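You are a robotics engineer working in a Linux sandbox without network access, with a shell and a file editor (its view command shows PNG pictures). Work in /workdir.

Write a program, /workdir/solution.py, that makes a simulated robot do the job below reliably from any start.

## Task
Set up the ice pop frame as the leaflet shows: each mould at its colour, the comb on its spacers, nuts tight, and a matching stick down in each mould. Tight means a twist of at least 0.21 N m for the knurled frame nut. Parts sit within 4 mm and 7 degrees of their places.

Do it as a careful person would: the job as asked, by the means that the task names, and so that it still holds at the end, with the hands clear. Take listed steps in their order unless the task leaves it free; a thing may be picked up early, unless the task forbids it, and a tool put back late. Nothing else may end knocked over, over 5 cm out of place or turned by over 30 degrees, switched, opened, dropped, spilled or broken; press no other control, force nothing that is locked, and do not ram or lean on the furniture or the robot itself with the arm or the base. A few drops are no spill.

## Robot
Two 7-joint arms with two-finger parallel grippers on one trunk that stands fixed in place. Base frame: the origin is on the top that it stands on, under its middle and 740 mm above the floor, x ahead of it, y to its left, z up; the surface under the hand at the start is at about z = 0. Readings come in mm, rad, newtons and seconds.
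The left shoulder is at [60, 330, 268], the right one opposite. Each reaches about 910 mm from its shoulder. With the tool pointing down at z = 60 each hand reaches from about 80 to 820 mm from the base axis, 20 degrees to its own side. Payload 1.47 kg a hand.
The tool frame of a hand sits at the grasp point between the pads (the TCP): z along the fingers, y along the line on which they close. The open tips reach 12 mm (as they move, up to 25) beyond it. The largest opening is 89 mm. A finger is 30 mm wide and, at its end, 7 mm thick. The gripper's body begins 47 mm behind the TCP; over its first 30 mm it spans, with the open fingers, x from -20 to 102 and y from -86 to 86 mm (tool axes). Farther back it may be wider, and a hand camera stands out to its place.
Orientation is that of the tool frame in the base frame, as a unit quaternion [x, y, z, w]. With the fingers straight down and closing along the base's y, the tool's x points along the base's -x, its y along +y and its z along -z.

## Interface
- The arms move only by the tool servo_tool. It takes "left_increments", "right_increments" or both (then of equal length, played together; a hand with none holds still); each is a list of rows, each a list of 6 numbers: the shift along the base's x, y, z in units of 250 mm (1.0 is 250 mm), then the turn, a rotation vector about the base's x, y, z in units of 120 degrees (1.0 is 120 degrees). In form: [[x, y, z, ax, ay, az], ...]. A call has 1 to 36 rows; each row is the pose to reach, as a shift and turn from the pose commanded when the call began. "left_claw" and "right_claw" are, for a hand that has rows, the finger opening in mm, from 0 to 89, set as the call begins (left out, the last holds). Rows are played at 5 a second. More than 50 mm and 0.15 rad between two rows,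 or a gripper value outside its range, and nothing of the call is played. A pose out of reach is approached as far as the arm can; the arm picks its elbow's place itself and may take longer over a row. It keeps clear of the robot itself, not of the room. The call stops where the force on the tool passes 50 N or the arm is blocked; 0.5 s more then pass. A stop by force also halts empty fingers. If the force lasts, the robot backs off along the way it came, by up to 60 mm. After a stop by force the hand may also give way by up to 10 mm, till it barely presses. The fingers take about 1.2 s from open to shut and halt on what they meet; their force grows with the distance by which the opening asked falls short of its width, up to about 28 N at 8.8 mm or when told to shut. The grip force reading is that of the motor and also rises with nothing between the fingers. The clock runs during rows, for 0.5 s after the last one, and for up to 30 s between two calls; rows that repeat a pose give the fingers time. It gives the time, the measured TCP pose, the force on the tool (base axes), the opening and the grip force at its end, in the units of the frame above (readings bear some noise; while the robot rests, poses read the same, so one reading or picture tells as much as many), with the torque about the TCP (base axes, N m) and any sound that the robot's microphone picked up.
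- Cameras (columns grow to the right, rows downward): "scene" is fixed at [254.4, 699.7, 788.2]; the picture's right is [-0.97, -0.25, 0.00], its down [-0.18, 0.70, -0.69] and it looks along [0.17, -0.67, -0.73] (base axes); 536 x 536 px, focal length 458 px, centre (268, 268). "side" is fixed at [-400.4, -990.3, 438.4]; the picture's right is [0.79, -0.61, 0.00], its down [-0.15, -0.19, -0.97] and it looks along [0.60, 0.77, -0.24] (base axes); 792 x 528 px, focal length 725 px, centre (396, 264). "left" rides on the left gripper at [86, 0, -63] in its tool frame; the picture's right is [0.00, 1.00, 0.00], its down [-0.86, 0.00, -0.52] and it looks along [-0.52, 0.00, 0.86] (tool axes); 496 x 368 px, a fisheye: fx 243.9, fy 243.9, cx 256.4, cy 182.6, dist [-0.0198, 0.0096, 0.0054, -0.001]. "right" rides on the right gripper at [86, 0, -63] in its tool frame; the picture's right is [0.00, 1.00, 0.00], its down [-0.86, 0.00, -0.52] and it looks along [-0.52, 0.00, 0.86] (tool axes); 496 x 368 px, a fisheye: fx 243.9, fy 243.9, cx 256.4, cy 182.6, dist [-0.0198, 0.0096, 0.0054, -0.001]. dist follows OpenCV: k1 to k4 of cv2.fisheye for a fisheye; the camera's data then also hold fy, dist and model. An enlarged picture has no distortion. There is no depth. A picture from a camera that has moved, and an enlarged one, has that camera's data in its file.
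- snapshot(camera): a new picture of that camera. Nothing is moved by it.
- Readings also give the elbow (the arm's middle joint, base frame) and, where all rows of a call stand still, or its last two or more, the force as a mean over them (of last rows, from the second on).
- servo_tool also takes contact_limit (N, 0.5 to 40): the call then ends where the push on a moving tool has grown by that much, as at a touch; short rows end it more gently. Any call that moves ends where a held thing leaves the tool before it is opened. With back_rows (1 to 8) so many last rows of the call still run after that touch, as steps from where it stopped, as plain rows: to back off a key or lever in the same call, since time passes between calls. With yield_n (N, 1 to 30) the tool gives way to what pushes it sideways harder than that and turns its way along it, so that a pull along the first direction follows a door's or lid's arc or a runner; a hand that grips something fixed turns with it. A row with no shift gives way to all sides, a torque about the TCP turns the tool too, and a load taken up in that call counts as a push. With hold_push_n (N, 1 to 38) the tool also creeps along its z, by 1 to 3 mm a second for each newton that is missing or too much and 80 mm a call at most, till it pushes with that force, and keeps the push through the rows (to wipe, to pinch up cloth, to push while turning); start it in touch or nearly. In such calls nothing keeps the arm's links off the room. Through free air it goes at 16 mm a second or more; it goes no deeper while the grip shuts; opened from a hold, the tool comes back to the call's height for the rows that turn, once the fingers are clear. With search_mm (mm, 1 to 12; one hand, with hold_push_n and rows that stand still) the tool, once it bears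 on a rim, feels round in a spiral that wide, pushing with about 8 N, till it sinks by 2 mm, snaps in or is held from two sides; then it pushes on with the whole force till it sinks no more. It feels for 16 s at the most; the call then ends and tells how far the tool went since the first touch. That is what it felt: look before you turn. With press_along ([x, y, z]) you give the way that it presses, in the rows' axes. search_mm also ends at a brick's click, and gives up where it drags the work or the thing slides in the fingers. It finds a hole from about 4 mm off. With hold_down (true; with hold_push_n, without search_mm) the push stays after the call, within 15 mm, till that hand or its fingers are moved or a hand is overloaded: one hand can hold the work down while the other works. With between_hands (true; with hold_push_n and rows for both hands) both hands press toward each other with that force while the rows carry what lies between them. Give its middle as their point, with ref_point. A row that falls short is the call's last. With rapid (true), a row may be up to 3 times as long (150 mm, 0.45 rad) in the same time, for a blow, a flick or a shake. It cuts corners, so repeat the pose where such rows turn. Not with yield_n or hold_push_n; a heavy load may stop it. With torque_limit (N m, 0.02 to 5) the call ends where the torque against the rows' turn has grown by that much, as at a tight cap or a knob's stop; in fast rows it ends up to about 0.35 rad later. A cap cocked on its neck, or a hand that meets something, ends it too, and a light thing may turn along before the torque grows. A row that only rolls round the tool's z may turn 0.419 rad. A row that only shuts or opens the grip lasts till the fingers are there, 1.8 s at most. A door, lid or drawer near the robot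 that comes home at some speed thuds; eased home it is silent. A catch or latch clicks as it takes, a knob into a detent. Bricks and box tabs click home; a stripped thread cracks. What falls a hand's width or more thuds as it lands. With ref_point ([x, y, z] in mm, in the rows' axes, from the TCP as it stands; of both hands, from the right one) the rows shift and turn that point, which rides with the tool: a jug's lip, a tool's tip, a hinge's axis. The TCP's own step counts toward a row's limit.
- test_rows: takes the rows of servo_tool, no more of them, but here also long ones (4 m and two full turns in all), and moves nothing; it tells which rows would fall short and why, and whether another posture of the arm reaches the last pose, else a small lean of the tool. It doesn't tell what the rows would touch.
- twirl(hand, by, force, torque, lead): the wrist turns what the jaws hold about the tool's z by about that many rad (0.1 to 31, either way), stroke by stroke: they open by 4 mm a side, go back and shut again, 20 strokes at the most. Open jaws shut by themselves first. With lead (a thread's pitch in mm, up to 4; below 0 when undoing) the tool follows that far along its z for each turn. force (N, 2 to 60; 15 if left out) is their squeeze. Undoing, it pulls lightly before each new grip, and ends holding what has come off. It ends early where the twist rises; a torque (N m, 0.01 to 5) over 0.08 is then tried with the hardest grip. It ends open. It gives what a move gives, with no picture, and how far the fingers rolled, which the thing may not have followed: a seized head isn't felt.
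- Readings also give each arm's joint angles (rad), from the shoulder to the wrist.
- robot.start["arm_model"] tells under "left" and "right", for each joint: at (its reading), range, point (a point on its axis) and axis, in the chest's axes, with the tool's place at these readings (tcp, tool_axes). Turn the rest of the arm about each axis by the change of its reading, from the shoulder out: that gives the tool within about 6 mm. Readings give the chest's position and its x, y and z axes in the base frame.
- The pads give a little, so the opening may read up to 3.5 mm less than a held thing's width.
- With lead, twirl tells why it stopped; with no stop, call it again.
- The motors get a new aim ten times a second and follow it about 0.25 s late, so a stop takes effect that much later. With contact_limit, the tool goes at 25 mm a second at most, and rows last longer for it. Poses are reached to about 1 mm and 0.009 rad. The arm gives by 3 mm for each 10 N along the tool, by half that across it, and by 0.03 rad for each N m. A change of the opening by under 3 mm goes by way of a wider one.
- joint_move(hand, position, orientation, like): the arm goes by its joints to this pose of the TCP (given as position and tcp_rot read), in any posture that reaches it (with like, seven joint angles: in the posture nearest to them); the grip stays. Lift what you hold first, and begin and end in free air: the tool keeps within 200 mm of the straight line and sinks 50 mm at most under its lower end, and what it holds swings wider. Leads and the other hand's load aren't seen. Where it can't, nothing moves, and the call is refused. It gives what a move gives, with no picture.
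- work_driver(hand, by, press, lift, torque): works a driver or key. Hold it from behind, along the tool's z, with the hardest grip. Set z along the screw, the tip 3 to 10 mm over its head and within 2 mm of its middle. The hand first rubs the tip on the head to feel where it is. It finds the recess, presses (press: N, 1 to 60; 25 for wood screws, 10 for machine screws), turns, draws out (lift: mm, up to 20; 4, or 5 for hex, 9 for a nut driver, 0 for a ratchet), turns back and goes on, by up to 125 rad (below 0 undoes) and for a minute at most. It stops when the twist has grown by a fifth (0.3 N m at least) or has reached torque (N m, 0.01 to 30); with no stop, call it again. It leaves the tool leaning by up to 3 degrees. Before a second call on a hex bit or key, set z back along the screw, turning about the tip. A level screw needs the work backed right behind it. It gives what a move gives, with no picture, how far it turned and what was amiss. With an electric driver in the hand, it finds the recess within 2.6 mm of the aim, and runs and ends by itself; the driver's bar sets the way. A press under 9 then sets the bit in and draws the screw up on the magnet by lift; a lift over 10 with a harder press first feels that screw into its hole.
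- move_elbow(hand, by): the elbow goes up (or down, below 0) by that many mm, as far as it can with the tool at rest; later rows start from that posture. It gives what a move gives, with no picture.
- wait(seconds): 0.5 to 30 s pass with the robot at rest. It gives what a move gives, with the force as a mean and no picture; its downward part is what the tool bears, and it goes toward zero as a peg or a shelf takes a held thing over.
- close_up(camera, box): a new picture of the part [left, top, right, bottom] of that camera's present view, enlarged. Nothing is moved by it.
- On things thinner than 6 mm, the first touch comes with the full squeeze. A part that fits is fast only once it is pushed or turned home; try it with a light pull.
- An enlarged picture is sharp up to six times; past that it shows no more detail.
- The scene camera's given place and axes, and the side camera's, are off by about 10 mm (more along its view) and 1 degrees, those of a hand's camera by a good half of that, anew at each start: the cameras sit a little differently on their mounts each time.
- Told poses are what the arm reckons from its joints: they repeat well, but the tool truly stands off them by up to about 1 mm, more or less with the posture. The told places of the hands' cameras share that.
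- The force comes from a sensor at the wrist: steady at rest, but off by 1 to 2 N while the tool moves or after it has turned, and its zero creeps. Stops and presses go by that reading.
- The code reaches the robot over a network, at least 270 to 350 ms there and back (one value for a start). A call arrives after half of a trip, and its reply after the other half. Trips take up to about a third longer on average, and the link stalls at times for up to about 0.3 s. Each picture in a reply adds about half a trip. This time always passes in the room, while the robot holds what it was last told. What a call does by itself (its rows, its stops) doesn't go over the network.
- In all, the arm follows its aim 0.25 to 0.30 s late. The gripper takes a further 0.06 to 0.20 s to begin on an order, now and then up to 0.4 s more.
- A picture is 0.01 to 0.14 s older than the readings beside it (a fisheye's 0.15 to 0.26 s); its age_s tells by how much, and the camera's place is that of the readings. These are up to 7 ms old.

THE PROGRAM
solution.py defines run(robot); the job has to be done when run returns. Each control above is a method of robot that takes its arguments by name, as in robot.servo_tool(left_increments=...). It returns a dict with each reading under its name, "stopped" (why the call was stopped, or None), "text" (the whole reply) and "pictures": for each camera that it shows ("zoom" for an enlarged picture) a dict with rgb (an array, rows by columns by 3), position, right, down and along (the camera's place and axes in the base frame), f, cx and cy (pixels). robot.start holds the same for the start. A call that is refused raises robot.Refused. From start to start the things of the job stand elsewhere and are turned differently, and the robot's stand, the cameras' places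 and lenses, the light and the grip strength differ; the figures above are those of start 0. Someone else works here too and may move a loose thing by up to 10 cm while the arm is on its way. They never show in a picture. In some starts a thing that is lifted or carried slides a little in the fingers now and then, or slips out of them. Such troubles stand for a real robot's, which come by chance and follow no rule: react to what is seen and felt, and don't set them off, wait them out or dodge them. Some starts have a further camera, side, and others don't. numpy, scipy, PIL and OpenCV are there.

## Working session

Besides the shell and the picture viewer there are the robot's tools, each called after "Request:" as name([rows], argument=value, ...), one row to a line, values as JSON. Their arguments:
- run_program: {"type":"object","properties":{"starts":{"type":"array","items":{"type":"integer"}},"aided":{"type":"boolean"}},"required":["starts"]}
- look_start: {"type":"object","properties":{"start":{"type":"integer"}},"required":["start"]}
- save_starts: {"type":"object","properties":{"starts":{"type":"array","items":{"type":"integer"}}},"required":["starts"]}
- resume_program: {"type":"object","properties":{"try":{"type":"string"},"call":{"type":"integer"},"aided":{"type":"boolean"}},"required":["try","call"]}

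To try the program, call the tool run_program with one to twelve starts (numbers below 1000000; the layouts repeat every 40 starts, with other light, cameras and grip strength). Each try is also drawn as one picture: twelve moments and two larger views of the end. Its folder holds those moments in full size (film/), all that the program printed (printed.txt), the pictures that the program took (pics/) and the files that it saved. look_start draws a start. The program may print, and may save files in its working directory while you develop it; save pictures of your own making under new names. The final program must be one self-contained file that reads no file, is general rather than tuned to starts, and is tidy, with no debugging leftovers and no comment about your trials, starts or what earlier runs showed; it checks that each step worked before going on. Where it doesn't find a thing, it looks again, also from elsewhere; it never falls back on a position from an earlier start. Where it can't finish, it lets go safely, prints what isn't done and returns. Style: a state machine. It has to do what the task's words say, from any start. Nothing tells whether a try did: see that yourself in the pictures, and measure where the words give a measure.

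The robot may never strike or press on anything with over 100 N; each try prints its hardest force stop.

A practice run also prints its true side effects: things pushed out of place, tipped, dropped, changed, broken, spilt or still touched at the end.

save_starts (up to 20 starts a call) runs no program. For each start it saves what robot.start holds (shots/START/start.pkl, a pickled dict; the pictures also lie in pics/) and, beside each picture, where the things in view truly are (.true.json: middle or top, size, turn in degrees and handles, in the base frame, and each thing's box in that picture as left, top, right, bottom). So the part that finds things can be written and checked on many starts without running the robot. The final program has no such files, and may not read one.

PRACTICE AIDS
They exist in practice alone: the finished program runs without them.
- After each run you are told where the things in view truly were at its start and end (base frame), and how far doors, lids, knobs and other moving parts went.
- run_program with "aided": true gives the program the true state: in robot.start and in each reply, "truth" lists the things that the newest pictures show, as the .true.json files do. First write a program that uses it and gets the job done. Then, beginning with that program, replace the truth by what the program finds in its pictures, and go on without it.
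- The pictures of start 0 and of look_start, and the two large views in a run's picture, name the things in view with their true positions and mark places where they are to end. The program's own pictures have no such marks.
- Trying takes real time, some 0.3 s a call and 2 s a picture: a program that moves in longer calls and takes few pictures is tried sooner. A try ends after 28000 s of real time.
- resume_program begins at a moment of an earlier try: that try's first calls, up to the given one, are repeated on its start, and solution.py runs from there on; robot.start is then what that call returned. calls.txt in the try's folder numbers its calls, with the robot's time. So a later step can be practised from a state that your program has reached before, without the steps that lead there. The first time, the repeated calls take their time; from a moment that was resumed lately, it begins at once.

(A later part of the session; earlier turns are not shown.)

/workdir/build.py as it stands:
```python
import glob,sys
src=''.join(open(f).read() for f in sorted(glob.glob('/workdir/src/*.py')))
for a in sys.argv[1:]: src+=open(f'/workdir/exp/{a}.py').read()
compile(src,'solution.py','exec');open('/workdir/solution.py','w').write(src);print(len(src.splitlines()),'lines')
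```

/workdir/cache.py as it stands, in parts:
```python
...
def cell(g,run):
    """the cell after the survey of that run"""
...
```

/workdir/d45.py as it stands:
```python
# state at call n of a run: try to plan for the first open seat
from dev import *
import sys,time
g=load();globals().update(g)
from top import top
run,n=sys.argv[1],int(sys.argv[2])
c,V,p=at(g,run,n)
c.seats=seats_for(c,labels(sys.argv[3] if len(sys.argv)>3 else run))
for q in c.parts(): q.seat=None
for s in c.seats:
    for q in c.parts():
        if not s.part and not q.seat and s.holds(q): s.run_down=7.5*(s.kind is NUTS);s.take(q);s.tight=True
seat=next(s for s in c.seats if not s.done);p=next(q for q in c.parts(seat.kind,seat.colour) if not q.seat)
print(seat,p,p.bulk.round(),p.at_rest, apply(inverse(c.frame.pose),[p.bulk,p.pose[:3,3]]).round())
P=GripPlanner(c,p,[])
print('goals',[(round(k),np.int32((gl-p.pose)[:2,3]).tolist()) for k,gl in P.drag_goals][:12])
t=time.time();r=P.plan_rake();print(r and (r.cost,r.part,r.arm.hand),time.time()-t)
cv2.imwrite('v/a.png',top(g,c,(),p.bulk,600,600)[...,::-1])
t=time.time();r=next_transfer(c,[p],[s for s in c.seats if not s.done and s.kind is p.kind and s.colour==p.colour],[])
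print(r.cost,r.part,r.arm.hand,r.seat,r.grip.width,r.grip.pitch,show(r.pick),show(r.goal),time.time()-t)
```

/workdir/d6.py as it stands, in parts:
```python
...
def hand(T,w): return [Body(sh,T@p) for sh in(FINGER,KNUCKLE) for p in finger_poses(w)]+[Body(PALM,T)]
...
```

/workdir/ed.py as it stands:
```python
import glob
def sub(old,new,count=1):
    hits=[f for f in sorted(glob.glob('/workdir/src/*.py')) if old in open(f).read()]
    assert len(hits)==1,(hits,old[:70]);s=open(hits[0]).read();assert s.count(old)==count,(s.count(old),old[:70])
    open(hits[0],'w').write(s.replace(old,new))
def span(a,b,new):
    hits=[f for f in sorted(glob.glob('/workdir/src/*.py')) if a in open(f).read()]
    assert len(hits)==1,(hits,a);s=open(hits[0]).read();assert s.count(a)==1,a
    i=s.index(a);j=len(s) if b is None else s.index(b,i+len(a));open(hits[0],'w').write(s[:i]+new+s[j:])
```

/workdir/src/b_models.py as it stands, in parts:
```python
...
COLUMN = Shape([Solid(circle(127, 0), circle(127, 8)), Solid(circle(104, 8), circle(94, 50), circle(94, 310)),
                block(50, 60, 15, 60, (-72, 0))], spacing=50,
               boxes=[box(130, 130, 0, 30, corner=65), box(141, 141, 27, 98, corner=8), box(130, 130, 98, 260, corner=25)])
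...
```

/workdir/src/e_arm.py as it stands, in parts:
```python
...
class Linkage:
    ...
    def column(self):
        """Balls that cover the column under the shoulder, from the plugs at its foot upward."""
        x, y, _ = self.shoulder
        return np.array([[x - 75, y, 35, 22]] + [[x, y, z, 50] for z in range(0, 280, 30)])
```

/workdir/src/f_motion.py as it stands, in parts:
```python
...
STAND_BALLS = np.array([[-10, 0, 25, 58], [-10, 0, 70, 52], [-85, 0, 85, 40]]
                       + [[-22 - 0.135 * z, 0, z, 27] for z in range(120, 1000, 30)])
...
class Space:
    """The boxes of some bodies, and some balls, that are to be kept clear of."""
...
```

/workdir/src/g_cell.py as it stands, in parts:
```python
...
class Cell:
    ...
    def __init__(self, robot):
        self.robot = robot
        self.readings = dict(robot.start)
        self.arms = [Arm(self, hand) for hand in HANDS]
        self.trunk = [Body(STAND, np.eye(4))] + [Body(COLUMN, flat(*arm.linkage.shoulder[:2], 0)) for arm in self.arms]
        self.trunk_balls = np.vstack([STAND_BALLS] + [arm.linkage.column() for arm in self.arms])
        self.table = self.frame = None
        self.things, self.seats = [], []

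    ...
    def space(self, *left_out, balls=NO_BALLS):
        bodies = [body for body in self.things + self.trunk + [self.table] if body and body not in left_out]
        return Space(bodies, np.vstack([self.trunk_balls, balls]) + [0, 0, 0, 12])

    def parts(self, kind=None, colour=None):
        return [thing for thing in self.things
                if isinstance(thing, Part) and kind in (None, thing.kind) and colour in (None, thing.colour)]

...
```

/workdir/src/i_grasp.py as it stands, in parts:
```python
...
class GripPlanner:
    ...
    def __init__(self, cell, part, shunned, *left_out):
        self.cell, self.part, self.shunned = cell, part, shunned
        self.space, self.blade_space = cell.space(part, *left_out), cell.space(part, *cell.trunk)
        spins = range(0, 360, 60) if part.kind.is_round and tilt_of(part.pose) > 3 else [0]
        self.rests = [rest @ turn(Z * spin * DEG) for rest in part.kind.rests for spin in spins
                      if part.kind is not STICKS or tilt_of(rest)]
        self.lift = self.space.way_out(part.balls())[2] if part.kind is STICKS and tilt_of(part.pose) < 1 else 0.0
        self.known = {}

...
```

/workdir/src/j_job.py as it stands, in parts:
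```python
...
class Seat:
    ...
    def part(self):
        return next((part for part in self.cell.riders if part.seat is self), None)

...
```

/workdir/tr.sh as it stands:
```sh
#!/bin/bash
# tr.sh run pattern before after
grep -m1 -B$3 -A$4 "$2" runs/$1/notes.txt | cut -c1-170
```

```bash
cd /workdir && python3 - <<'E'
from ed import *
sub("""        self.trunk_balls = np.vstack([STAND_BALLS] + [arm.linkage.column() for arm in self.arms])
""","""        self.column_balls = np.vstack([arm.linkage.column() for arm in self.arms])
        self.trunk_balls = np.vstack([STAND_BALLS, self.column_balls])
""")
sub("""    def parts(self, kind=None, colour=None):""",'''    def blade_space(self, part):
        """What a blade has to keep clear of while it rakes a part. It may come nearer to the trunk than a hand."""
        bodies = [body for body in self.things + self.trunk if body is not part and body.shape is not COLUMN]
        return Space(bodies, self.column_balls + [0, 0, 0, 12])

    def parts(self, kind=None, colour=None):''')
sub("cell.space(part, *left_out), cell.space(part, *cell.trunk)","cell.space(part, *left_out), cell.blade_space(part)")
E
timeout 500 python3 d45.py runs/044_start359 323 2>&1 | tail -2 | cut -c1-300; python3 mkres.py runs/044_start359 323 && python3 build.py logtail trace res
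```

```text
(np.float64(31.17901378658663), <Part object at 0x7f9423a045f0>, 'right') 1.0276312828063965
31.17901378658663 orange stick right orange stick at +0 mm 12 0 (337.6 -495.1 113.9 | -180.00 -0.00 176.36) (337.6 -495.1 4.0 | 0.00 0.00 86.36) 29.94062042236328
state 323 recover t 695.8
2550 lines
```

Request:
resume_program(try="runs/044_start359", call=323)

```text
start 359: the program ran to its end; ended at 1261 s after 217 calls; force stops 0; side effects: none; picture: runs/045_start359/film.png
truly, at the start (base frame, mm): ice pop frame middle [399.0, -231.0, 65.0], turned -102.0 degrees; orange pop mould middle [391.0, 96.0, 50.0], turned -75.0 degrees; pink pop mould middle [323.0, 16.0, 50.0], turned -75.0 degrees; green pop mould middle [292.0, 132.0, 50.0], turned -75.0 degrees; orange pop mould middle [308.0, 74.0, 50.0], turned -75.0 degrees; green pop mould middle [406.0, 38.0, 50.0], turned -75.0 degrees; pink pop mould middle [375.0, 154.0, 50.0], turned -75.0 degrees; orange pop stick middle [272.0, -588.0, 62.0], turned -94.0 degrees; pink pop stick middle [335.0, -544.0, 62.0], turned -94.0 degrees; green pop stick middle [332.0, -592.0, 62.0], turned -94.0 degrees; orange pop stick middle [338.0, -496.0, 62.0], turned -94.0 degrees; green pop stick middle [278.0, -492.0, 62.0], turned -94.0 degrees; pink pop stick middle [275.0, -540.0, 62.0], turned -94.0 degrees; stick comb middle [239.0, -250.0, 6.0], turned -87.0 degrees; spacer middle [108.0, -103.0, 11.0], turned 126.0 degrees; spacer middle [118.0, -412.0, 11.0], turned 115.0 degrees
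truly, at the end (base frame, mm): ice pop frame middle [399.0, -231.0, 65.0], turned -102.0 degrees; orange pop mould middle [425.0, -115.0, 52.0], turned -102.0 degrees; pink pop mould middle [376.0, -349.0, 52.0], turned -102.0 degrees; green pop mould middle [405.0, -208.0, 52.0], turned -102.0 degrees; orange pop mould middle [395.0, -255.0, 52.0], turned -102.0 degrees; green pop mould middle [386.0, -303.0, 52.0], turned -102.0 degrees; pink pop mould middle [415.0, -161.0, 52.0], turned -102.0 degrees; orange pop stick middle [396.0, -255.0, 96.0], turned -102.0 degrees; pink pop stick middle [414.0, -161.0, 96.0], turned -102.0 degrees; green pop stick middle [385.0, -302.0, 96.0], turned -102.0 degrees; orange pop stick middle [424.0, -113.0, 96.0], turned -102.0 degrees; green pop stick middle [405.0, -207.0, 96.0], turned -102.0 degrees; pink pop stick middle [376.0, -348.0, 96.0], turned -102.0 degrees; stick comb middle [400.0, -231.0, 108.0], turned -102.0 degrees; spacer middle [435.0, -65.0, 91.0], turned 130.0 degrees; spacer middle [366.0, -397.0, 91.0], turned 109.0 degrees
The frame is set up.
t 1259.9 calls 217
```

```bash
cd /workdir && head -30 runs/045_start359/notes.txt | cut -c1-170; ./tr.sh 044_start354 "met something" 8 12
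```

```text
  0   696 == orange stick (337.6 -495.1 4.0|0.0 0.0 86.4) right w12/26 p0 r0 cost 31.2 -> orange stick at +0 mm cpu 32.6
  9   742     refit orange stick [-0.2 -0.3 -0.0|0.0 -0.0 0.0] 0.94
 11   748   grip 12.0 [-0.1  0.   0.4]
 13   753     detour 102 cpu 0.8
 32   792     load [0.1 0.6 0.1|-0.1 -0.1 -0.1] 0.78 565
 32   792     frame True [1.4 -0.6 0.2|0.0 0.0 -0.3] 0.76 151
 33   799   lower [0.4 0.5 0.9|0.2 -0.2 0.1] [-0.7  0.5  2.9] [-0.03 -0.05 -0.01]
 36   802     frame True [-1.5 0.0 0.0|-0.0 -0.0 0.3] 0.97 77
 36   802     refit orange stick [0.6 -0.0 -0.0|0.0 -0.0 0.0] 0.86
 48   822     frame True [0.0 0.0 -0.1|0.0 -0.0 -0.0] 0.00 0
 48   822 == yellow nut (34.8 -91.8 18.0|180.0 -0.0 -75.7) left w28/42 p150 r0 cost 35.0 -> (267.7 -103.0 13.6|-90.0 -30.0 -150.0) cpu 19.7
 52   846     refit yellow nut [-0.1 -0.1 0.0|0.0 0.0 -0.0] 0.82
 54   851   grip 28.1 [0.5 0.3 1.1]
 61   860     load [0.3 -0.3 0.3|-0.4 0.1 0.2] 0.83 356
 62   864   lower [-0.2 -0.1 0.6|-0.1 -0.2 0.1] [-0.4  0.7  2.6] [-0.06 -0.02  0.03]
 65   867     refit yellow nut [-1.6 0.1 -0.0|-0.0 -0.0 0.2] 0.74
 65   867 == yellow nut (266.1 -103.0 13.6|-90.0 -30.0 -149.8) left w28/42 p70 r0 cost 16.5 -> yellow nut at -170 mm cpu 0.1
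 69   873     refit yellow nut [0.3 -0.8 0.0|0.0 0.0 -0.3] 0.92
 71   879   grip 25.9 [0.1 0.  0.3]
 78   886     load [-0.4 -0.5 -0.5|-0.0 -0.0 -0.0] 0.86 250
 78   886     frame True [1.1 0.5 -0.6|-0.0 -0.0 0.2] 1.00 180
 79   891   lower [-0.3 0.4 0.8|-0.0 0.1 -0.3] [-0.9  1.4  2.9] [ 0.03 -0.02 -0.04]
 82   894     frame True [0.1 -0.2 -0.2|-0.0 -0.0 -0.1] 0.94 188
 82   894     refit yellow nut [0.2 -0.4 0.0|-0.0 -0.0 -0.0] 0.88
 82   894 == yellow nut (435.1 -64.8 120.7|-0.0 0.0 -161.7) left w28/42 p0 r0 cost 0.5 -> yellow nut at -170 mm cpu 0.5
 86   900     refit yellow nut [-0.8 0.6 0.0|0.0 0.0 -0.0] 0.74
 87   904   grip 42.0 [0.  0.  0.1]
 88   969   tighten [-0.6 0.2 3.9|-0.0 -0.0 -0.0] [-0.1  0.2  0.7] [-0.04  0.01 -0.01]
 91   972     frame True [-1.3 0.2 0.5|-0.0 -0.0 -0.1] 0.92 188
 91   972     refit yellow nut [0.0 0.0 0.0|-0.0 -0.0 0.0] 0.92
260   520     refit yellow nut [0.4 -0.2 0.0|-0.0 0.0 -0.0] 0.82
261   523   grip 41.3 [-0.1  0.   0.1]
262   605 stopped twirl the twist at the wrist rose to the torque asked for
262   605   tighten [0.5 -0.2 3.7|-0.0 0.0 -0.0] [ 0.1 -0.1  0.2] [ 0.02  0.07 -0.01]
265   608     frame True [0.2 -0.1 -0.3|0.0 0.0 0.0] 0.99 124
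265   608     refit yellow nut [0.1 -0.0 0.0|0.0 0.0 0.0] 0.87
265   608 == yellow nut (145.0 -362.8 0.0|-0.0 -0.0 -101.4) right w28/42 p-40 r0 cost 28.5 -> yellow nut at +170 mm cpu 3.2
269   617     refit yellow nut [-0.9 -0.4 0.0|0.0 0.0 0.0] 0.94
270   620 TROUBLE grip the fingers met something on the way to the yellow nut
281   639     frame True [0.1 -1.1 0.0|-0.0 -0.0 -0.1] 0.86 307
281   639   recover cpu 1.1
281   639 == yellow nut (144.5 -363.1 0.0|0.0 0.0 112.4) left w28/35 p-20 r0 cost 30.8 -> yellow nut at +170 mm cpu 3.5
290   666     refit yellow nut [1.0 -0.2 0.0|-0.0 0.0 -0.0] 0.83
292   671   grip 28.0 [0.  0.4 0.2]
299   678     load [0.1 -0.6 -0.1|0.1 -0.5 -0.0] 0.92 319
299   678     frame True [1.3 1.1 -0.3|0.0 -0.0 0.1] 0.86 113
300   682 stopped servo_tool stopped in row 7 (left hand): the force on the tool changed by as much as was asked; the commanded pose now lies on the row's line, as far al
300   682   lower [-0.2 0.6 5.9|-0.1 0.1 -0.2] [-3.   3.5  0.3] [ 0.03 -0.01 -0.02]
301   684   feel [0.0 0.0 -0.6|0.0 0.0 0.0] [-3.5  5.7  7.6] [ 0.19  0.12 -0.05]
302   685   lower [-0.0 0.1 -0.5|0.1 0.1 -0.1] [-3.3  5.5  7.2] [ 0.21  0.14 -0.08]
305   688     frame True [-0.4 -0.2 0.0|0.0 -0.0 -0.0] 0.84 127
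```

```bash
cd /workdir && cp -r src bak/src12 && cat build.py && cat src/a_geometry.py && sed -n 88,400p src/b_models.py
```

```text
import glob,sys
src=''.join(open(f).read() for f in sorted(glob.glob('/workdir/src/*.py')))
for a in sys.argv[1:]: src+=open(f'/workdir/exp/{a}.py').read()
compile(src,'solution.py','exec');open('/workdir/solution.py','w').write(src);print(len(src.splitlines()),'lines')
"""Sets up the ice pop frame in the leaflet's order: moulds, spacers, comb, nuts, sticks.

Every thing is found by fitting its shape to pictures from the hand cameras. Lengths are in mm,
angles in rad, and a pose is a 4 x 4 matrix in the base frame unless its name says otherwise.
"""
import contextlib
import functools
import itertools

import cv2
import numpy as np
from scipy import fft, ndimage
from scipy.spatial import ConvexHull, distance
from scipy.spatial.transform import Rotation

DEG = np.pi / 180
X, Y, Z = np.eye(3)
HANDS = ("left", "right")


# ---------------------------------------------------------------- geometry

def norm(v):
    return np.sqrt(np.sum(np.square(v), axis=-1))


def unit(v):
    return v / np.maximum(norm(v), 1e-9)[..., None]


def inverse(pose):
    return np.linalg.inv(pose)


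def wrap(angle):
    return (angle + np.pi) % (2 * np.pi) - np.pi


def shift(v):
    pose = np.eye(4)
    pose[:3, 3] = v
    return pose


def turn(vector):
    pose = np.eye(4)
    pose[:3, :3] = cv2.Rodrigues(np.asarray(vector, float))[0]
    return pose


def apply(pose, points):
    return np.asarray(points, float) @ pose[:3, :3].T + pose[:3, 3]


def flat(x, y, yaw, z=0.0):
    return shift([x, y, z]) @ turn(Z * yaw)


def heading(v):
    return np.arctan2(v[1], v[0])


def turn_between(a, b):
    """The rotation vector, in base axes, that takes pose a to pose b."""
    return Rotation.from_matrix(b[:3, :3] @ a[:3, :3].T).as_rotvec()


def lean_between(u, v):
    """The shortest rotation vector that takes direction u to direction v."""
    axis = np.cross(u, v)
    if norm(axis) < 1e-6:
        axis = np.cross(u, Y if abs(u[1]) < 0.9 else X)
    return unit(axis) * np.arccos(np.clip(u @ v, -1, 1))


def about(point, vector):
    return shift(point) @ turn(vector) @ shift(-np.asarray(point))


def tilt_of(pose):
    return np.arccos(np.clip(pose[2, 2], -1, 1))


# ---------------------------------------------------------------- shapes

def oblong(sx, sy, z, corner=0.0, at=(0, 0), steps=4):
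    """A level ring of points round a rectangle, whose corners may be rounded."""
    ring = []
    for k, (u, v) in enumerate([(1, 1), (-1, 1), (-1, -1), (1, -1)]):
        for a in (k + np.linspace(0, 1, steps + 1 if corner else 1)) * np.pi / 2:
            ring.append([at[0] + u * (sx / 2 - corner) + corner * np.cos(a),
                         at[1] + v * (sy / 2 - corner) + corner * np.sin(a), z])
    return np.array(ring)


def circle(diameter, z, at=(0, 0), steps=28):
    a = np.arange(steps) * 2 * np.pi / steps
    return np.c_[at[0] + diameter / 2 * np.cos(a), at[1] + diameter / 2 * np.sin(a), np.full(steps, z)]


class Solid:
    """A convex solid through rings of points, given from the lowest up."""

    def __init__(self, *rings, drawn=True):
        rings = np.array(rings)
        after = np.roll(rings, -1, axis=1)
        sides = unit(np.cross(after[:-1] - rings[:-1], rings[1:] - rings[:-1]))
        top = unit(np.cross(rings[0], after[0]).sum(0))
        caps = np.broadcast_to(top, rings[:1].shape)
        faces = np.concatenate([-caps, sides, caps])
        level = np.stack([rings, after, faces[:-1], faces[1:]], axis=2)
        rising = np.stack([rings[:-1], rings[1:], sides, np.roll(sides, 1, axis=1)], axis=2)
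        edges = np.concatenate([level, rising]).reshape(-1, 4, 3)
        self.edges = edges if drawn else edges[:0]
        self.corners = rings.reshape(-1, 3)
        self.normals = np.vstack([sides.reshape(-1, 3), -top, top])
        on_face = np.vstack([rings[:-1].reshape(-1, 3), rings[0, 0], rings[-1, 0]])
        self.offsets = np.sum(self.normals * on_face, axis=1)
        self.middle = self.corners.mean(0)
        self.radius = norm(self.corners - self.middle).max()

    def cuts(self, eye, points):
        """Which of the lines from the eye to these points pass through the solid."""
        rays = points - eye
        along = np.clip(rays @ (self.middle - eye) / np.sum(rays * rays, axis=1), 0, 1)
        near = norm(eye + rays * along[:, None] - self.middle) < self.radius
        if near.any():
            slope = rays[near] @ self.normals.T
            slope[slope == 0] = 1e-9
            at = (self.offsets - 0.2 - self.normals @ eye) / slope
            near[near] = np.where(slope < 0, at, 0).max(1) < np.minimum(np.where(slope > 0, at, 1).min(1), 1)
        return near


def block(sx, sy, low, high, at=(0, 0), drawn=True):
    return Solid(oblong(sx, sy, low, at=at), oblong(sx, sy, high, at=at), drawn=drawn)


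def box(sx, sy, low, high, at=(0, 0), corner=0.0, pose=np.eye(4)):
    """A box for planning: its pose, its half sizes and the radius of its upright corners."""
    return pose @ shift([*at, (low + high) / 2]), np.array([sx, sy, high - low]) / 2, corner


class Shape:
    """Solids and the rims of their holes, as points along every edge that can show in a picture.

    A rim is a ring with the way that its face looks. The boxes stand for the shape when moves are planned.
    """

    def __init__(self, solids, rims=(), spacing=2.0, boxes=()):
        self.solids, self.boxes = solids, boxes
        edges = [s.edges for s in solids]
        for ring, normal in rims:
            facing = np.broadcast_to(normal, ring.shape)
            edges.append(np.stack([ring, np.roll(ring, -1, axis=0), facing, facing], axis=1))
        edges = np.concatenate(edges)
        counts = np.ceil(norm(edges[:, 1] - edges[:, 0]) / spacing + 0.013).astype(int)
        along = np.concatenate([(np.arange(n) + 0.5) / n for n in counts])[:, None]
        start, end, self.face_a, self.face_b = np.repeat(edges, counts, axis=0).transpose(1, 0, 2)
        self.points = start + along * (end - start)
        self.tangents = unit(end - start)
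        bend = np.sum(self.face_a * self.face_b, axis=1)
        self.on_rim = np.all(self.face_a == self.face_b, axis=1)
        self.sharp = (bend < 0.75) | self.on_rim
        self.corners = np.vstack([s.corners for s in solids])
        self.low, self.high = self.corners.min(0), self.corners.max(0)
        self.middle = (self.low + self.high) / 2
        self.radius = norm(self.corners - self.middle).max()

    def hides(self, eye, points):
        hidden = np.zeros(len(points), bool)
        for solid in self.solids:
            hidden |= solid.cuts(eye, points)
        return hidden
def finger_poses(opening):
    return [turn(Z * side) @ shift([0, opening / 2, tip_reach(opening)]) for side in (0, np.pi)]


NO_BALLS = np.zeros((0, 4))
FINGER_BALLS = np.array(
    [[x, 3.7, z, 3.7] for x in (-11.3, -3.8, 3.8, 11.3) for z in (-3.7, -10)]
    + [[x, 3.7, z, 3.7] for x in (-11.3, 11.3) for z in (-17, -24, -31, -37)]
    + [[x, 9.5, z, 5] for x in (-3.3, 3.3) for z in (-14, -22, -30, -38)])
PALM_BALLS = np.array(
    [[0, y, -66, 22] for y in (-31, -10, 10, 31)] + [[0, y, -98, 29] for y in (-20, 20)]
    + [[-38, 0, -92, 20], [-38, 0, -112, 20], [86, 0, -63, 20], [62, 0, -80, 9], [45, 0, -91, 9]]
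    + [[0, 0, z, 43] for z in (-135, -170, -205, -245)])


@functools.cache
def hand_balls(opening):
    """Balls (x, y, z, radius) that cover a hand, in the tool frame."""
    link = np.linspace([6, opening / 2 + 12, tip_reach(opening) - 47, 7.5],
                       [6, 47 + 0.37 * opening, -37 - 0.35 * opening, 6.5], 5)
    links = [link * [x, y, 1, 1] for x in (-1, 1) for y in (-1, 1)]
    return np.vstack([move_balls(pose, FINGER_BALLS) for pose in finger_poses(opening)] + links + [PALM_BALLS])


def move_balls(pose, balls):
    return np.c_[apply(pose, balls[:, :3]), balls[:, 3]]


@functools.cache
def shape_balls(shape):
    """Balls that cover a shape's boxes."""
    balls = []
    for pose, half, _ in shape.boxes:
        counts = np.ceil(half / 9.5).astype(int)
        cells = itertools.product(*[(2 * np.arange(n) + 1 - n) / n for n in counts])
        balls += [[*apply(pose, half * cell), 0.85 * norm(half / counts)] for cell in cells]
    return np.array(balls)


class Kind:
    """A kind of loose part.

    Its rests are the turns by which it may lie, and its likenesses the half turns that keep its outline. It is
    gripped at one height, across one of its widths (by the hand's yaw), with the tips one of its depths beyond.
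    """

    def __init__(self, name, shape, rests, likenesses, grip_height, widths, depths, bulk=None):
        self.name, self.shape = name, shape
        self.grip_height, self.widths, self.depths = grip_height, widths, depths
        self.is_round = len(widths) > 4
        self.rests = [np.eye(4)] + [turn(vector * DEG) for vector in rests]
        corners = (bulk or shape).corners
        self.middle = (corners.min(0) + corners.max(0)) / 2
        self.size = np.ptp(corners, axis=0)
        self.likenesses = [about(self.middle, axis * np.pi) for axis in likenesses]
        hull, dice = ConvexHull(corners), np.random.default_rng(0)
        a, b, c = corners[hull.simplices].transpose(1, 0, 2)
        areas = np.cumsum(norm(np.cross(b - a, c - a)))
        faces = np.searchsorted(areas, (np.arange(160) + 0.5) / 160 * areas[-1])
        self.skin = np.einsum("nk,nkj->nj", dice.dirichlet([1, 1, 1], 160), corners[hull.simplices[faces]])
        self.skin_normals = hull.equations[faces, :3] * hull.area / 160
        self.area = hull.area


MOULDS = Kind("mould", MOULD, [Y * 84.7, X * 84.7, Y * 180], [], 77, {0: 56, 90: 32, 180: 56, 270: 32}, (5, 1))
SPACERS = Kind("spacer", SPACER, [Y * 90], [], 13, dict.fromkeys(range(0, 360, 5), 20), (8, 3))
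COMBS = Kind("comb", COMB, [], [Z], 6, {0: 36, 180: 36}, (4.7, 1))
NUTS = Kind("nut", NUT, [Y * 90, Y * 50, Y * 180], [Y], 12, dict.fromkeys(range(0, 360, 5), 28), (7, 3, -1.5))
STICKS = Kind("stick", STICK, [Y * 90, X * 90], [Y], 98, {0: 16, 90: 12, 180: 16, 270: 12}, (13, 2, -1),
              bulk=STICK.solids[0])
FLAVOURS = ("orange", "pink", "green")
PARTS = ([(MOULDS, colour, 2) for colour in FLAVOURS] + [(SPACERS, "white", 2), (COMBS, "blue", 1), (NUTS, "yellow", 2)]
         + [(STICKS, colour, 2) for colour in FLAVOURS])
```

```bash
cd /workdir && cat src/c_vision.py
```

```text
# ---------------------------------------------------------------- pictures

HUES = {"orange": (12, 42), "yellow": (43, 70), "green": (105, 175), "blue": (200, 245), "pink": (305, 357)}
COLOURS = ["dark", "white"] + list(HUES)
BALL_POINTS = 1.08 * unit(np.array([v for v in itertools.product((-1, 0, 1), repeat=3) if any(v)], float))


class Body:
    """A shape somewhere in the room. One that moves between views may be there only in one of them."""

    def __init__(self, shape, pose, colour=None, only_in=None):
        self.shape, self.pose, self.colour, self.only_in = shape, pose, colour, only_in

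    @property
    def middle(self):
        return apply(self.pose, self.shape.middle)

    @property
    def heights(self):
        return apply(self.pose, self.shape.corners)[:, 2]

    def hides(self, eye, points):
        back = inverse(self.pose)
        return self.shape.hides(apply(back, eye), apply(back, points))


class Mount:
    """How a camera truly sits, from where it is said to sit."""

    def __init__(self):
        self.pose = np.eye(4)


class View:
    """A picture without distortion, with its camera, and the robot's parts as bodies and balls."""

    def __init__(self, picture, mount, robot_bodies=(), balls=NO_BALLS):
        self.rgb = cv2.GaussianBlur(np.asarray(picture["rgb"], np.float32), (0, 0), 0.7)
        self.size = np.array(self.rgb.shape[1::-1])
        self.told = camera_pose(picture)
        self.f = picture["f"]
        self.centre = np.array([picture["cx"], picture["cy"]]) - 0.5
        self.mount, self.robot_bodies = mount, list(robot_bodies)
        local = apply(inverse(self.told), balls[:, :3])
        aside = np.abs(local[:, :2]) - 1.6 * balls[:, 3:]
        self.balls = balls[np.all(aside * self.f < local[:, 2:] * self.size / 2, axis=1) & (local[:, 2] > 0)]
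        self.colours = sort_colours(self.rgb)
        self.glare = self.rgb[..., :2].min(2) > 238

    @property
    def pose(self):
        return self.told @ self.mount.pose

    @property
    def eye(self):
        return self.pose[:3, 3]

    @property
    def fingers(self):
        return [Body(FINGER, body.pose, "dark", only_in=self) for body in self.robot_bodies if body.shape is FINGER]

    def project(self, points):
        local = apply(inverse(self.pose), points)
        return self.centre + self.f * local[..., :2] / np.maximum(local[..., 2:], 1.0)

    def at_height(self, pixels, z):
        """The points at height z that these pixels show."""
        rays = np.c_[(pixels - self.centre) / self.f, np.ones(len(pixels))] @ self.pose[:3, :3].T
        return self.eye + rays * (z - self.eye[2]) / np.minimum(rays[:, 2:], -0.01)

    def holds(self, pixels, border=0):
        return np.all((pixels >= border) & (pixels <= self.size - 1 - border), axis=-1)

    def behind_arm(self, points):
        rays, centres = points - self.eye, self.balls[:, :3] - self.eye
        along = np.clip(unit(rays) @ centres.T, 0, norm(rays)[:, None])
        apart = np.sum(centres ** 2, axis=1) - 2 * along * (unit(rays) @ centres.T) + along ** 2
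        return np.any(apart < self.balls[:, 3] ** 2, axis=1)

    def shows(self, points, bodies=()):
        shown = self.holds(self.project(points), 5) & ~self.behind_arm(points)
        for body in itertools.chain(bodies, self.robot_bodies):
            shown &= ~body.hides(self.eye, points)
        return shown

    def scale(self, point):
        """Pixels for each mm at this point."""
        return self.f / max(apply(inverse(self.pose), point)[2], 40.0)

    def mask(self, colour):
        return self.colours == COLOURS.index(colour)

    def covered(self, bodies, grow=0, balls=()):
        """The pixels that these bodies and balls cover, grown by so many."""
        clouds = [apply(body.pose, solid.corners) for body in bodies for solid in body.shape.solids]
        covered = np.zeros(self.colours.shape, np.uint8)
        for cloud in clouds + [ball[:3] + ball[3] * BALL_POINTS for ball in balls]:
            if apply(inverse(self.pose), cloud)[:, 2].max() > 20:
                corners = np.int32(np.clip(self.project(cloud), -9000, 9000) * 8)
                cv2.fillConvexPoly(covered, cv2.convexHull(corners), 1, shift=3)
        return cv2.dilate(covered, np.ones((2 * grow + 1,) * 2, np.uint8)) > 0

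    def open_pixels(self, bodies=(), grow=1):
        return ~self.covered(self.robot_bodies, 3, self.balls) & ~self.covered(bodies, grow)


def camera_pose(picture):
    pose = shift(picture["position"])
    axes = np.column_stack([picture["right"], picture["down"], picture["along"]])
    pose[:3, :3] = Rotation.from_matrix(axes).as_matrix()
    return pose


def sort_colours(rgb):
    """Each pixel's index in COLOURS, once the cast of the grey surroundings is taken out."""
    some = rgb[::4, ::4].reshape(-1, 3)
    grey = some[(np.ptp(some, axis=1) < 0.25 * some.max(1)) & (some.max(1) > 35) & (some.max(1) < 245)]
    cast = grey.mean(0) if len(grey) > 200 else np.ones(3)
    hue, strength, value = cv2.split(cv2.cvtColor(rgb * np.float32(cast.mean() / cast), cv2.COLOR_RGB2HSV))
    table_value = np.percentile(grey.max(1), 35) if len(grey) > 200 else 80
    nearby = cv2.medianBlur(np.uint8(np.minimum(value, 255)), 45)
    colours = np.uint8((strength < 0.27) & (value > np.minimum(np.clip(1.55 * table_value, 85, 150), 1.22 * nearby + 6)))
    vivid = (strength > 0.27) & (strength * value > 14)
    for name, (low, high) in HUES.items():
        colours[vivid & (hue >= low) & (hue <= high) & ((name != "blue") | (strength > 0.42))] = COLOURS.index(name)
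    return colours


def sample(image, pixels):
    pixels = np.float32(pixels)
    return cv2.remap(image, pixels[..., 0], pixels[..., 1], cv2.INTER_LINEAR, borderMode=cv2.BORDER_REPLICATE)


# ---------------------------------------------------------------- fitting shapes to pictures

class Trace:
    """The edges that a body should show in a view, and what the picture holds across each of them."""

    def __init__(self, view, body, others, reach, by_colour=False):
        shape, camera = body.shape, view.pose
        eye = apply(inverse(body.pose), camera[:3, 3])
        sight = eye - shape.points
        front_a = np.sum(shape.face_a * sight, axis=1) > 0
        front_b = np.sum(shape.face_b * sight, axis=1) > 0
        outline = front_a != front_b
        index = np.flatnonzero(outline if by_colour else outline | (shape.sharp & front_a))
        index = index[view.holds(view.project(apply(body.pose, shape.points[index])), 3) & (body.only_in in (None, view))]
        index = index[~shape.hides(eye, shape.points[index]) | shape.on_rim[index]]
        index = index[~view.behind_arm(apply(body.pose, shape.points[index]))]
        if by_colour:
            beside = shape.points[index] + 0.6 * (shape.face_a + shape.face_b)[index]
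            index = index[~shape.hides(eye, eye + 3 * (beside - eye))]
        for other in itertools.chain(others, view.robot_bodies):
            if other is not body and len(index) and may_overlap(camera[:3, 3], body, other):
                index = index[~other.hides(camera[:3, 3], apply(body.pose, shape.points[index]))]
        self.index, self.reach = index, reach
        if not len(index):
            return
        axes = body.pose[:3, :3].T
        self.points = apply(body.pose, shape.points[index])
        self.pixels = view.project(self.points)
        along = unit(view.project(self.points + 0.1 * shape.tangents[index] @ axes) - self.pixels)
        outward = view.project(self.points + 0.1 * (shape.face_a + shape.face_b)[index] @ axes) - self.pixels
        self.across = across = along[:, ::-1] * [1, -1]
        across[np.sum(across * outward, axis=1) < 0] *= -1
        local = apply(inverse(camera), self.points)
        slope = np.c_[across, -np.sum(across * local[:, :2], axis=1) / local[:, 2]]
        self.gain = (slope * view.f / local[:, 2:]) @ camera[:3, :3].T
        line = self.pixels[:, None] + np.arange(-reach - 2, reach + 3)[:, None] * across[:, None]
        image = np.float32(view.mask(body.colour)) if by_colour else view.rgb
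        profile = sum(sample(image, line + k * along[:, None]) for k in (-1.5, 0, 1.5)) / 3
        if by_colour:
            profile = ndimage.gaussian_filter1d(profile, 1.0, axis=1)
            self.contrast = 10 * np.maximum(profile[:, :-2] - profile[:, 2:], 0)
        else:
            change = norm(profile[:, 2:] - profile[:, :-2])
            self.contrast = change / (3 + 0.035 * profile[:, 1:-1].mean(2))

    def edges(self):
        """For each point, how many pixels off its likeliest edge lies, and how clear that is (0 to 1)."""
        before, here, after = self.contrast[:, :-2], self.contrast[:, 1:-1], self.contrast[:, 2:]
        steps = np.arange(-self.reach, self.reach + 1)
        peak = (here >= before) & (here > after) & (here > 0.8)
        clear = np.where(peak, here / (here + 2), 0)
        best = np.argmax(clear * np.exp(-np.square(steps / self.reach)), axis=1)
        pick = np.arange(len(best)), best
        a, b, c = before[pick], here[pick], after[pick]
        return steps[best] + np.clip(0.5 * (c - a) / np.maximum(2 * b - a - c, 1e-6), -0.5, 0.5), clear[pick]


def may_overlap(eye, a, b):
    to_a, to_b = a.middle - eye, b.middle - eye
    far_a, far_b = np.sqrt(to_a @ to_a), np.sqrt(to_b @ to_b)
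    if far_a < a.shape.radius or far_b < b.shape.radius:
        return True
    return to_a @ to_b > far_a * far_b * np.cos(np.arcsin(a.shape.radius / far_a) + np.arcsin(b.shape.radius / far_b))


class Freedom:
    """How far a fit may move a thing and its riders: the spread of three shifts (mm) and three turns (degrees)."""

    def __init__(self, thing, spread, axes=None, riders=()):
        self.things = [thing, *riders]
        self.spread = np.array(spread, float) * [1, 1, 1, DEG, DEG, DEG] + 1e-7
        self.axes = shift(thing.middle) if axes is None else axes
        self.first = [thing.pose for thing in self.things]
        self.moved = np.zeros(6)

    def move(self, step):
        self.moved += step
        for thing, first in zip(self.things, self.first):
            thing.pose = self.axes @ shift(self.moved[:3]) @ turn(self.moved[3:]) @ inverse(self.axes) @ first


def pixel_rates(trace, axes):
    """How the traced edges move in the picture with shifts along and turns about these axes."""
    lever = np.cross(trace.points - axes[:3, 3], trace.gain)
    return np.c_[trace.gain @ axes[:3, :3], lever @ axes[:3, :3]]


ON_TABLE = (30, 30, 0, 0, 0, 20)
ANY_WAY = (30, 30, 30, 20, 20, 20)
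ARM_ERROR = np.array([0.4, 0.4, 0.4, 0.06 * DEG, 0.06 * DEG, 0.06 * DEG])


def fit(views, bodies, others=(), reaches=(8, 4, 2, 2), by_colour=False, mounts=()):
    """Moves bodies and camera mounts (given as Freedoms) until their edges lie on those in the views.

    With several views, each camera may also stand a little off its told place.
    """
    free = list(bodies) + list(mounts)
    size = 6 * len(free)
    stiffness = np.concatenate([f.spread for f in free]) ** -2
    slack = np.diag((ARM_ERROR * (1 if len(views) > 1 else 1e-3)) ** -2)
    for reach in reaches:
        equations = []
        for view in views:
            rows = []
            for k, body, thing in [(k, body, thing) for k, body in enumerate(bodies) for thing in body.things]:
                trace = Trace(view, thing, others, reach, by_colour)
                if len(trace.index):
                    rates = np.zeros((len(trace.index), size + 6))
                    rates[:, 6 * k:6 * k + 6] = pixel_rates(trace, body.axes @ shift(body.moved[:3]))
                    rates[:, size:] = -pixel_rates(trace, view.pose)
                    for j, mount in enumerate(mounts, len(bodies)):
                        if view.mount in mount.things:
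                            rates[:, 6 * j:6 * j + 6] = -pixel_rates(trace, view.told @ mount.axes)
                    rows.append((rates, *trace.edges()))
            if rows:
                equations.append([np.concatenate(column) for column in zip(*rows)])
        errors = [offsets for _, offsets, _ in equations]
        for tolerance in (0.7 * reach, 0.45 * reach, 0.3 * reach, 0.3 * reach):
            matrix = np.diag(stiffness)
            pull = -stiffness * np.concatenate([f.moved for f in free])
            own_shares = []
            for (rates, offsets, clear), error in zip(equations, errors):
                weight = clear / np.square(1 + np.square(error / tolerance)) / max(1.0, 0.3 * reach) ** 2
                sums = (rates.T * weight) @ np.c_[rates, offsets]
                own = np.linalg.solve(sums[size:, size:-1] + slack, sums[size:])
                rest = sums[:size] - sums[:size, size:-1] @ own
                matrix += rest[:, :size]
                pull += rest[:, -1]
                own_shares.append(own)
            step = np.linalg.solve(matrix, pull)
            errors = [offsets - rates @ np.r_[step, own[:, -1] - own[:, :size] @ step]
                      for (rates, offsets, _), own in zip(equations, own_shares)]
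        for k, freedom in enumerate(free):
            freedom.move(step[6 * k:6 * k + 6])


def slide(views, body, others, span, directions=(X, Y), by_colour=False):
    """Shifts a body by up to span along two directions, to where most of its edges meet edges."""
    steps = np.linspace(-span, span, 41)
    moves = (steps[:, None, None] * directions[0] + steps[None, :, None] * directions[1]).reshape(-1, 3)
    votes = np.zeros(len(moves))
    for view in views:
        probe = Trace(view, body, others, 1, by_colour)
        if not len(probe.index):
            continue
        reach = int(np.clip(1.2 * span * np.median(norm(probe.gain)), 3, 150))
        trace = Trace(view, body, others, reach, by_colour)
        clear = ndimage.maximum_filter1d(trace.contrast / (trace.contrast + 2), 1 + 2 * (reach // 25), axis=1)
        clear = ndimage.gaussian_filter1d(clear, 0.5 + reach / 40, axis=1)
        clear = np.pad(clear - clear.mean(1, keepdims=True), ((0, 0), (1, 1)))
        column = np.clip(np.rint(trace.gain @ moves.T).astype(int) + reach + 2, 0, 2 * reach + 4)
        votes += np.take_along_axis(clear, column, axis=1).sum(0)
    body.pose = shift(moves[np.argmax((votes + 1e-6) * (1 - 0.1 * norm(moves) / span))]) @ body.pose


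def shift_mount(mount, views):
    """Shifts a hand camera's mount to where the outlines of its fingers are dark inside and lighter outside."""
    mount.pose, votes = np.eye(4), 0
    moves = np.array(list(itertools.product(range(-16, 17), range(-16, 17), range(-26, 27, 2))), np.float32)
    for view in (view for view in views if view.mount is mount):
        shade = np.log(view.rgb.max(2) + 20)
        for finger in view.fingers:
            trace = Trace(view, finger, [], 1, by_colour=True)
            local = np.float32(apply(inverse(view.pose), trace.points[::2])) - moves[:, None]
            pixels, step = view.centre + view.f * local[..., :2] / local[..., 2:], 2 * trace.across[::2]
            votes = votes + np.tanh(3 * (sample(shade, pixels + step) - sample(shade, pixels - step))).sum(1)
    mount.pose = shift(moves[np.argmax(votes)])


def support(views, body, others=(), within=0.5, evenly=False):
    """The share of a body's edges that the views show within so many mm, and the number of points tried.

    Taken evenly, the edges that run across the picture count as much in all as those that run down it.
    """
    found, tried = np.zeros((2, 2))
    for view in views:
        trace = Trace(view, body, others, int(np.clip(1.5 * within * view.scale(body.middle), 4, 12)))
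        if len(trace.index):
            offsets, clear = trace.edges()
            found += ((clear > 0) & (np.abs(offsets) < np.maximum(1.2, within * norm(trace.gain)))) @ trace.across ** 2
            tried += np.sum(trace.across ** 2, axis=0)
    return np.mean(found / np.maximum(tried, 1)) if evenly else found.sum() / max(tried.sum(), 1), tried.sum()
```

```bash
cd /workdir && cat src/d_search.py
```

```text
# ---------------------------------------------------------------- finding things

class Ground:
    """A grid over a part of the room, on which views are laid as if all that they show were at one height."""

    def __init__(self, pose, size, cell):
        self.counts = [fft.next_fast_len(int(side / cell)) for side in size]
        self.cell = cell
        self.pose = pose @ shift([-cell * self.counts[0] / 2, -cell * self.counts[1] / 2, 0])
        rows, columns = np.indices(self.counts[::-1]) * cell
        self.points = apply(self.pose, np.dstack([columns, rows, 0 * rows]))

    def lay(self, view, image, z):
        relative = inverse(view.pose) @ self.pose @ shift(Z * z)
        lens = np.array([[view.f, 0, view.centre[0]], [0, view.f, view.centre[1]], Z])
        warp = lens @ relative[:3, [0, 1, 3]] * [self.cell, self.cell, 1]
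        laid = cv2.warpPerspective(image, warp, self.counts, flags=cv2.INTER_LINEAR | cv2.WARP_INVERSE_MAP)
        laid[(self.points + Z * z - view.eye) @ view.pose[:3, 2] < 30] = 0
        return laid

    def edges(self, views, z, known=()):
        """The edges at height z on which the views agree: their strength, and twice their angle as its phase."""
        total, count = 0, 1.5
        for view in views:
            shown = self.lay(view, np.uint8(view.open_pixels(known)), z)
            shown = cv2.erode(shown, np.ones((5, 5), np.uint8))
            laid = self.lay(view, np.log(cv2.GaussianBlur(view.rgb, (0, 0), self.cell / 5) + 25), z)
            slope = cv2.Sobel(laid, -1, 1, 0) + 1j * cv2.Sobel(laid, -1, 0, 1)
            doubled = np.square(slope).mean(2)
            total, count = total + shown * doubled / (np.abs(doubled) + 0.15), count + shown
        return ndimage.gaussian_filter(total / count, 0.8)

    def match(self, views, shape, heights, yaws, known=(), bears=()):
        """The likeliest level poses of a shape, by its edges at these heights. It may have to bear some points."""
        layers = []
        for z in heights:
            level = (np.abs(shape.points[:, 2] - z) < 0.1) & (np.abs(shape.tangents[:, 2]) < 0.1)
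            spectrum = fft.fft2(self.edges(views, z, known).astype(np.complex64))
            layers.append((spectrum, shape.points[level] @ [1, 1j, 0], shape.tangents[level] @ [1, 1j, 0]))
        peaks = []
        for yaw in yaws:
            total = 0
            for spectrum, points, tangents in layers:
                cells = points * np.exp(1j * yaw) / self.cell
                marks = np.zeros_like(spectrum)
                marks[np.rint(cells.imag).astype(int), np.rint(cells.real).astype(int)] = -tangents ** 2
                total = total + spectrum * np.conj(fft.fft2(marks) * np.complex64(np.exp(2j * yaw)))
            score = fft.ifft2(total).real
            turned = turn(Z * (yaw + heading(self.pose[:3, 0])))
            for point in bears:
                score *= np.all(np.abs((point - self.points) @ turned[:3, :2]) < shape.high[:2] - 30, axis=2)
            best = np.unravel_index(np.argmax(score), score.shape)
            peaks.append((score[best], shift(self.points[best]) @ turned))
        poses = []
        for _, pose in sorted(peaks, key=lambda peak: -peak[0]):
            if all(norm(apply(pose, shape.corners) - apply(other, shape.corners)).max() > 8 * self.cell
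                   for other in poses):
                poses.append(pose)
        return poses[:6]


def find_table(views, shoulders):
    ground = Ground(flat(350, 0, 0), (2300, 2700), 9.0)
    return Body(TABLE, ground.match(views, TABLE, [0], np.arange(-75, 76) * DEG, bears=shoulders)[0])


SOCKETS = {(MOULD, RACK): np.array([[x, y, 8.0] for x, y in CUPS]),
           (STICK, HOLDER): np.array([[x, y, 4.0] for x in (-48, 0, 48) for y in (-30, 30)])}
FIXTURES = {FRAME: ([PLATE_TOP], np.arange(0, 180, 1.5), None), LEAFLET: ([6, 264], np.arange(-130, -49, 1.5), None),
            RACK: ([5.5, 29], np.arange(0, 180, 3), "white"), HOLDER: ([74], np.arange(0, 180, 4), "white")}


def find_fixture(views, shape, table, known, least_share=0.45):
    """The frame, the leaflet, the rack or the stick holder, or None if the views don't show it well."""
    heights, yaws, colour = FIXTURES[shape]
    best, best_share = None, least_share
    for pose in Ground(table.pose, TABLE_SIZE, 4.0).match(views, shape, heights, yaws * DEG, known):
        body = Body(shape, pose, colour)
        if shape is LEAFLET:
            slide(views, body, known, 20)
        fit(views, [Freedom(body, ON_TABLE)], known, (4, 2))
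        share = support(views, body, known)[0] * (min(1, 0.4 + colour_share(views, body, known)) if colour else 1)
        if share > best_share:
            best, best_share = body, share
        if best_share > 0.75:
            break
    return best


def colour_share(views, body, others):
    """The share of a body's open outline that has its colour, or is too bright to tell."""
    others = [other for other in others if other is not body]
    solid = body.shape.solids[0]
    points = apply(body.pose, np.vstack([solid.middle + share * (solid.corners - solid.middle) for share in (0.52, 0.8)]))
    right = total = 1
    for view in views:
        shown = view.shows(points, [other for other in others if may_overlap(view.eye, body, other)])
        columns, rows = np.int32(np.rint(view.project(points[shown]))).T
        right += np.sum((view.mask(body.colour) | view.glare)[rows, columns])
        total += len(rows)
    return right / total


class Part(Body):
    """A part of the job. It is at rest if it lies flat on the table or sits in a socket, and else it may lean."""

    def __init__(self, kind, colour, pose):
        super().__init__(kind.shape, pose, colour)
        self.kind = kind
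        self.at_rest = self.studied = self.set_aside = False
        self.seat = None

    def __str__(self):
        return f"{self.colour} {self.kind.name}"

    @property
    def bulk(self):
        return apply(self.pose, self.kind.middle)

    def balls(self):
        return move_balls(self.pose, shape_balls(self.shape))

    def freedom(self):
        """How a fit may move the part. The turn of a round or slender one hardly shows while it stands."""
        keeps_turn = (self.kind.is_round or self.kind is STICKS) and abs(self.pose[2, 2]) > 0.9
        return Freedom(self, (30, 30, 0, 0, 0, 0 if keeps_turn else 20) if self.at_rest else (3, 3, 3, 5, 5, 5))

    def settle(self, bodies, lean=10 * DEG, gap=9.0):
        """Sets the part level on what is under it, if it is within that lean and gap of lying so."""
        twins = [self.pose @ turn(Z * angle) for angle in np.arange(0, 360, 3 if self.kind.is_round else 180) * DEG]
        twins += [twin @ about(self.kind.middle, X * np.pi) for twin in twins if self.kind is SPACERS]
        twin, rest = max(itertools.product(twins, self.kind.rests), key=lambda pair: pair[0][2, :3] @ pair[1][2, :3])
        levelling = lean_between(twin[:3, :3] @ rest[2, :3], Z)
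        pose = about(self.bulk, levelling) @ twin
        levels = [0.0]
        for body in bodies:
            local = apply(inverse(body.pose), self.bulk)
            if body is self or np.any(local[:2] < body.shape.low[:2]) or np.any(local[:2] > body.shape.high[:2]):
                continue
            levels.append(apply(body.pose, body.shape.solids[0].corners)[:, 2].max())
            for socket in SOCKETS.get((self.shape, body.shape), []):
                if norm(local - self.kind.middle - socket) < 14 and tilt_of(self.pose) < 2 * lean:
                    self.pose, self.at_rest = body.pose @ shift(socket), True
                    return
        above = min(apply(pose, self.shape.corners)[:, 2].min() - np.array(levels), key=abs)
        if norm(levelling) < lean and abs(above) < gap:
            self.pose = shift(-Z * above) @ pose
            self.at_rest = self.heights.min() < 7

    def close_in(self, views, others):
        """Fits the part roughly, by the outline of its colour, from a few mm and degrees away."""
        scale = max(view.scale(self.bulk) * view.holds(view.project(self.bulk)) for view in views)
        if scale > 1.5 or not self.at_rest:
            reaches = np.clip(np.int32(scale * np.array([8, 6, 4, 3, 2, 2])), 3, 24)
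            fit(views, [self.freedom() if self.at_rest else Freedom(self, ANY_WAY)], others, reaches, by_colour=True)

    def refit(self, views, others, span=0.0):
        """Fits the part anew, from up to span away and in each of its likenesses. Returns its share of support."""
        start, results = self.pose, []
        for bonus, likeness in zip((0.02, 0), [np.eye(4)] + self.kind.likenesses):
            self.pose = start @ likeness
            if self.kind is STICKS and self.pose[2, 2] < -0.7:
                continue
            if span:
                slide(views, self, others, span)
            fit(views, [self.freedom()], others, (6, 3, 2, 2) if span else (3, 2, 2))
            results.append((support(views, self, others)[0] + bonus, self.pose))
        share, self.pose = max(results, key=lambda pair: pair[0])
        return share


class Evidence:
    """For each view, how much each pixel speaks for or against a part of one kind and colour that isn't known yet."""

    def __init__(self, views, kind, colour, known):
        self.views, self.kind, self.weights = views, kind, []
        for view in views:
            own = view.mask(colour)
            fresh = own & view.open_pixels()
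            for body in known:
                if (body.colour or "white") == colour:
                    over = [other for other in known if other.heights.min() > body.heights.max()]
                    fresh &= ~view.covered([body], 2 if colour == "white" else 1) | view.covered(over)
            _, patches, stats, middles = cv2.connectedComponentsWithStats(np.uint8(fresh))
            scales = np.array([view.scale(point) for point in view.at_height(np.nan_to_num(middles), 60)])
            vast = stats[:, cv2.CC_STAT_AREA] > 1.2 * kind.area * scales ** 2
            weight = np.where(view.mask("dark") & ~view.covered(known), -1.0, -0.35)
            weight[own | view.glare] = 0
            weight[fresh] = np.where(view.covered([b for b in known if b.colour is None]), 0.5, 1.0)[fresh]
            weight[fresh & vast[patches]] = -0.1
            self.weights.append(np.float32(weight * view.open_pixels()))

    def likely_points(self, ground, count, dice):
        """Points drawn from where the views agree on the colour."""
        heights = np.arange(8, 145, 12)
        votes = np.array([sum(ground.lay(view, weight, z) for view, weight in zip(self.views, self.weights))
                          for z in heights], float)
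        votes = np.maximum(votes - 0.4 * votes.max(), 0) ** 2 + 1e-12
        layer, *cell = np.unravel_index(dice.choice(votes.size, count, p=votes.ravel() / votes.sum()), votes.shape)
        return ground.points[tuple(cell)] + heights[layer, None] * Z

    def score(self, middles, axes):
        """The weighted area that a part's outline covers in all views, for many poses at once."""
        skin = np.float32((self.kind.skin - self.kind.middle) @ axes.transpose(0, 2, 1) + middles[:, None])
        total = 0
        for view, weight in zip(self.views, self.weights):
            pixels = np.float32(view.project(skin))
            areas = np.abs(np.einsum("hj,hjk->hk", unit(view.eye - middles), axes) @ self.kind.skin_normals.T) / 2
            total = total + np.sum(areas * cv2.remap(weight, pixels, None, cv2.INTER_LINEAR), axis=1)
        return total

    def evolve(self, middles, axes, tipping, dice):
        """The best score and pose that grow out of these poses by ever smaller random changes."""
        for spread in np.geomspace(1, 0.12, 9):
            lowest = ((self.kind.shape.corners - self.kind.middle) @ axes[:, 2].T).min(0)
            middles[:, 2] = np.maximum(middles[:, 2], -lowest)
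            scores = self.score(middles, axes)
            order = np.argsort(-scores)
            kept = np.r_[order[:10], np.repeat(order[:20], 9)]
            middles, axes = middles[kept], axes[kept]
            steps = dice.normal(size=(2, 180, 3)) * spread
            middles[10:] += np.einsum("hjk,hk->hj", axes[10:], steps[0] * (2 + 0.07 * self.kind.size))
            angle = min(0.3, 16 / self.kind.size.max())
            axes[10:] = Rotation.from_rotvec(steps[1] * [tipping, tipping, 1] * angle).as_matrix() @ axes[10:]
        pose = shift(middles[0])
        pose[:3, :3] = axes[0]
        return scores.max(), pose @ shift(-self.kind.middle)


def find_part(views, kind, colour, ground, known, least_share=0.5):
    """The likeliest part of this kind and colour besides the known things, or None."""
    evidence, dice = Evidence(views, kind, colour, known), np.random.default_rng(len(views))
    middles = evidence.likely_points(ground, 500, dice)
    yaws = Rotation.from_rotvec(dice.uniform(0, 2 * np.pi, (500, 1)) * Z).as_matrix()
    found = [evidence.evolve(middles.copy(), yaws @ rest[:3, :3], 0, dice) for rest in kind.rests]
    top, pose = max(found, key=lambda pair: pair[0])
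    for _ in range(5 * (kind in (MOULDS, STICKS))):
        middles = apply(pose, kind.middle) + 5 * dice.normal(size=(500, 3))
        found.append(evidence.evolve(middles, Rotation.random(500, dice).as_matrix(), 1, dice))
    top = max(score for score, _ in found)
    best, best_merit = None, 0.0
    for score, pose in found:
        if score > max(0.75 * top, 0.17 * kind.area):
            part = Part(kind, colour, pose)
            part.settle(known, gap=60 if kind is COMBS else 9)
            part.close_in(views, known)
            share = part.refit(views, known)
            merit = share + 0.5 * score / top + 0.12 * part.at_rest + 0.06 * (tilt_of(part.pose) < 0.01)
            if share >= least_share and merit > best_merit:
                best, best_merit = part, merit
    return best
```

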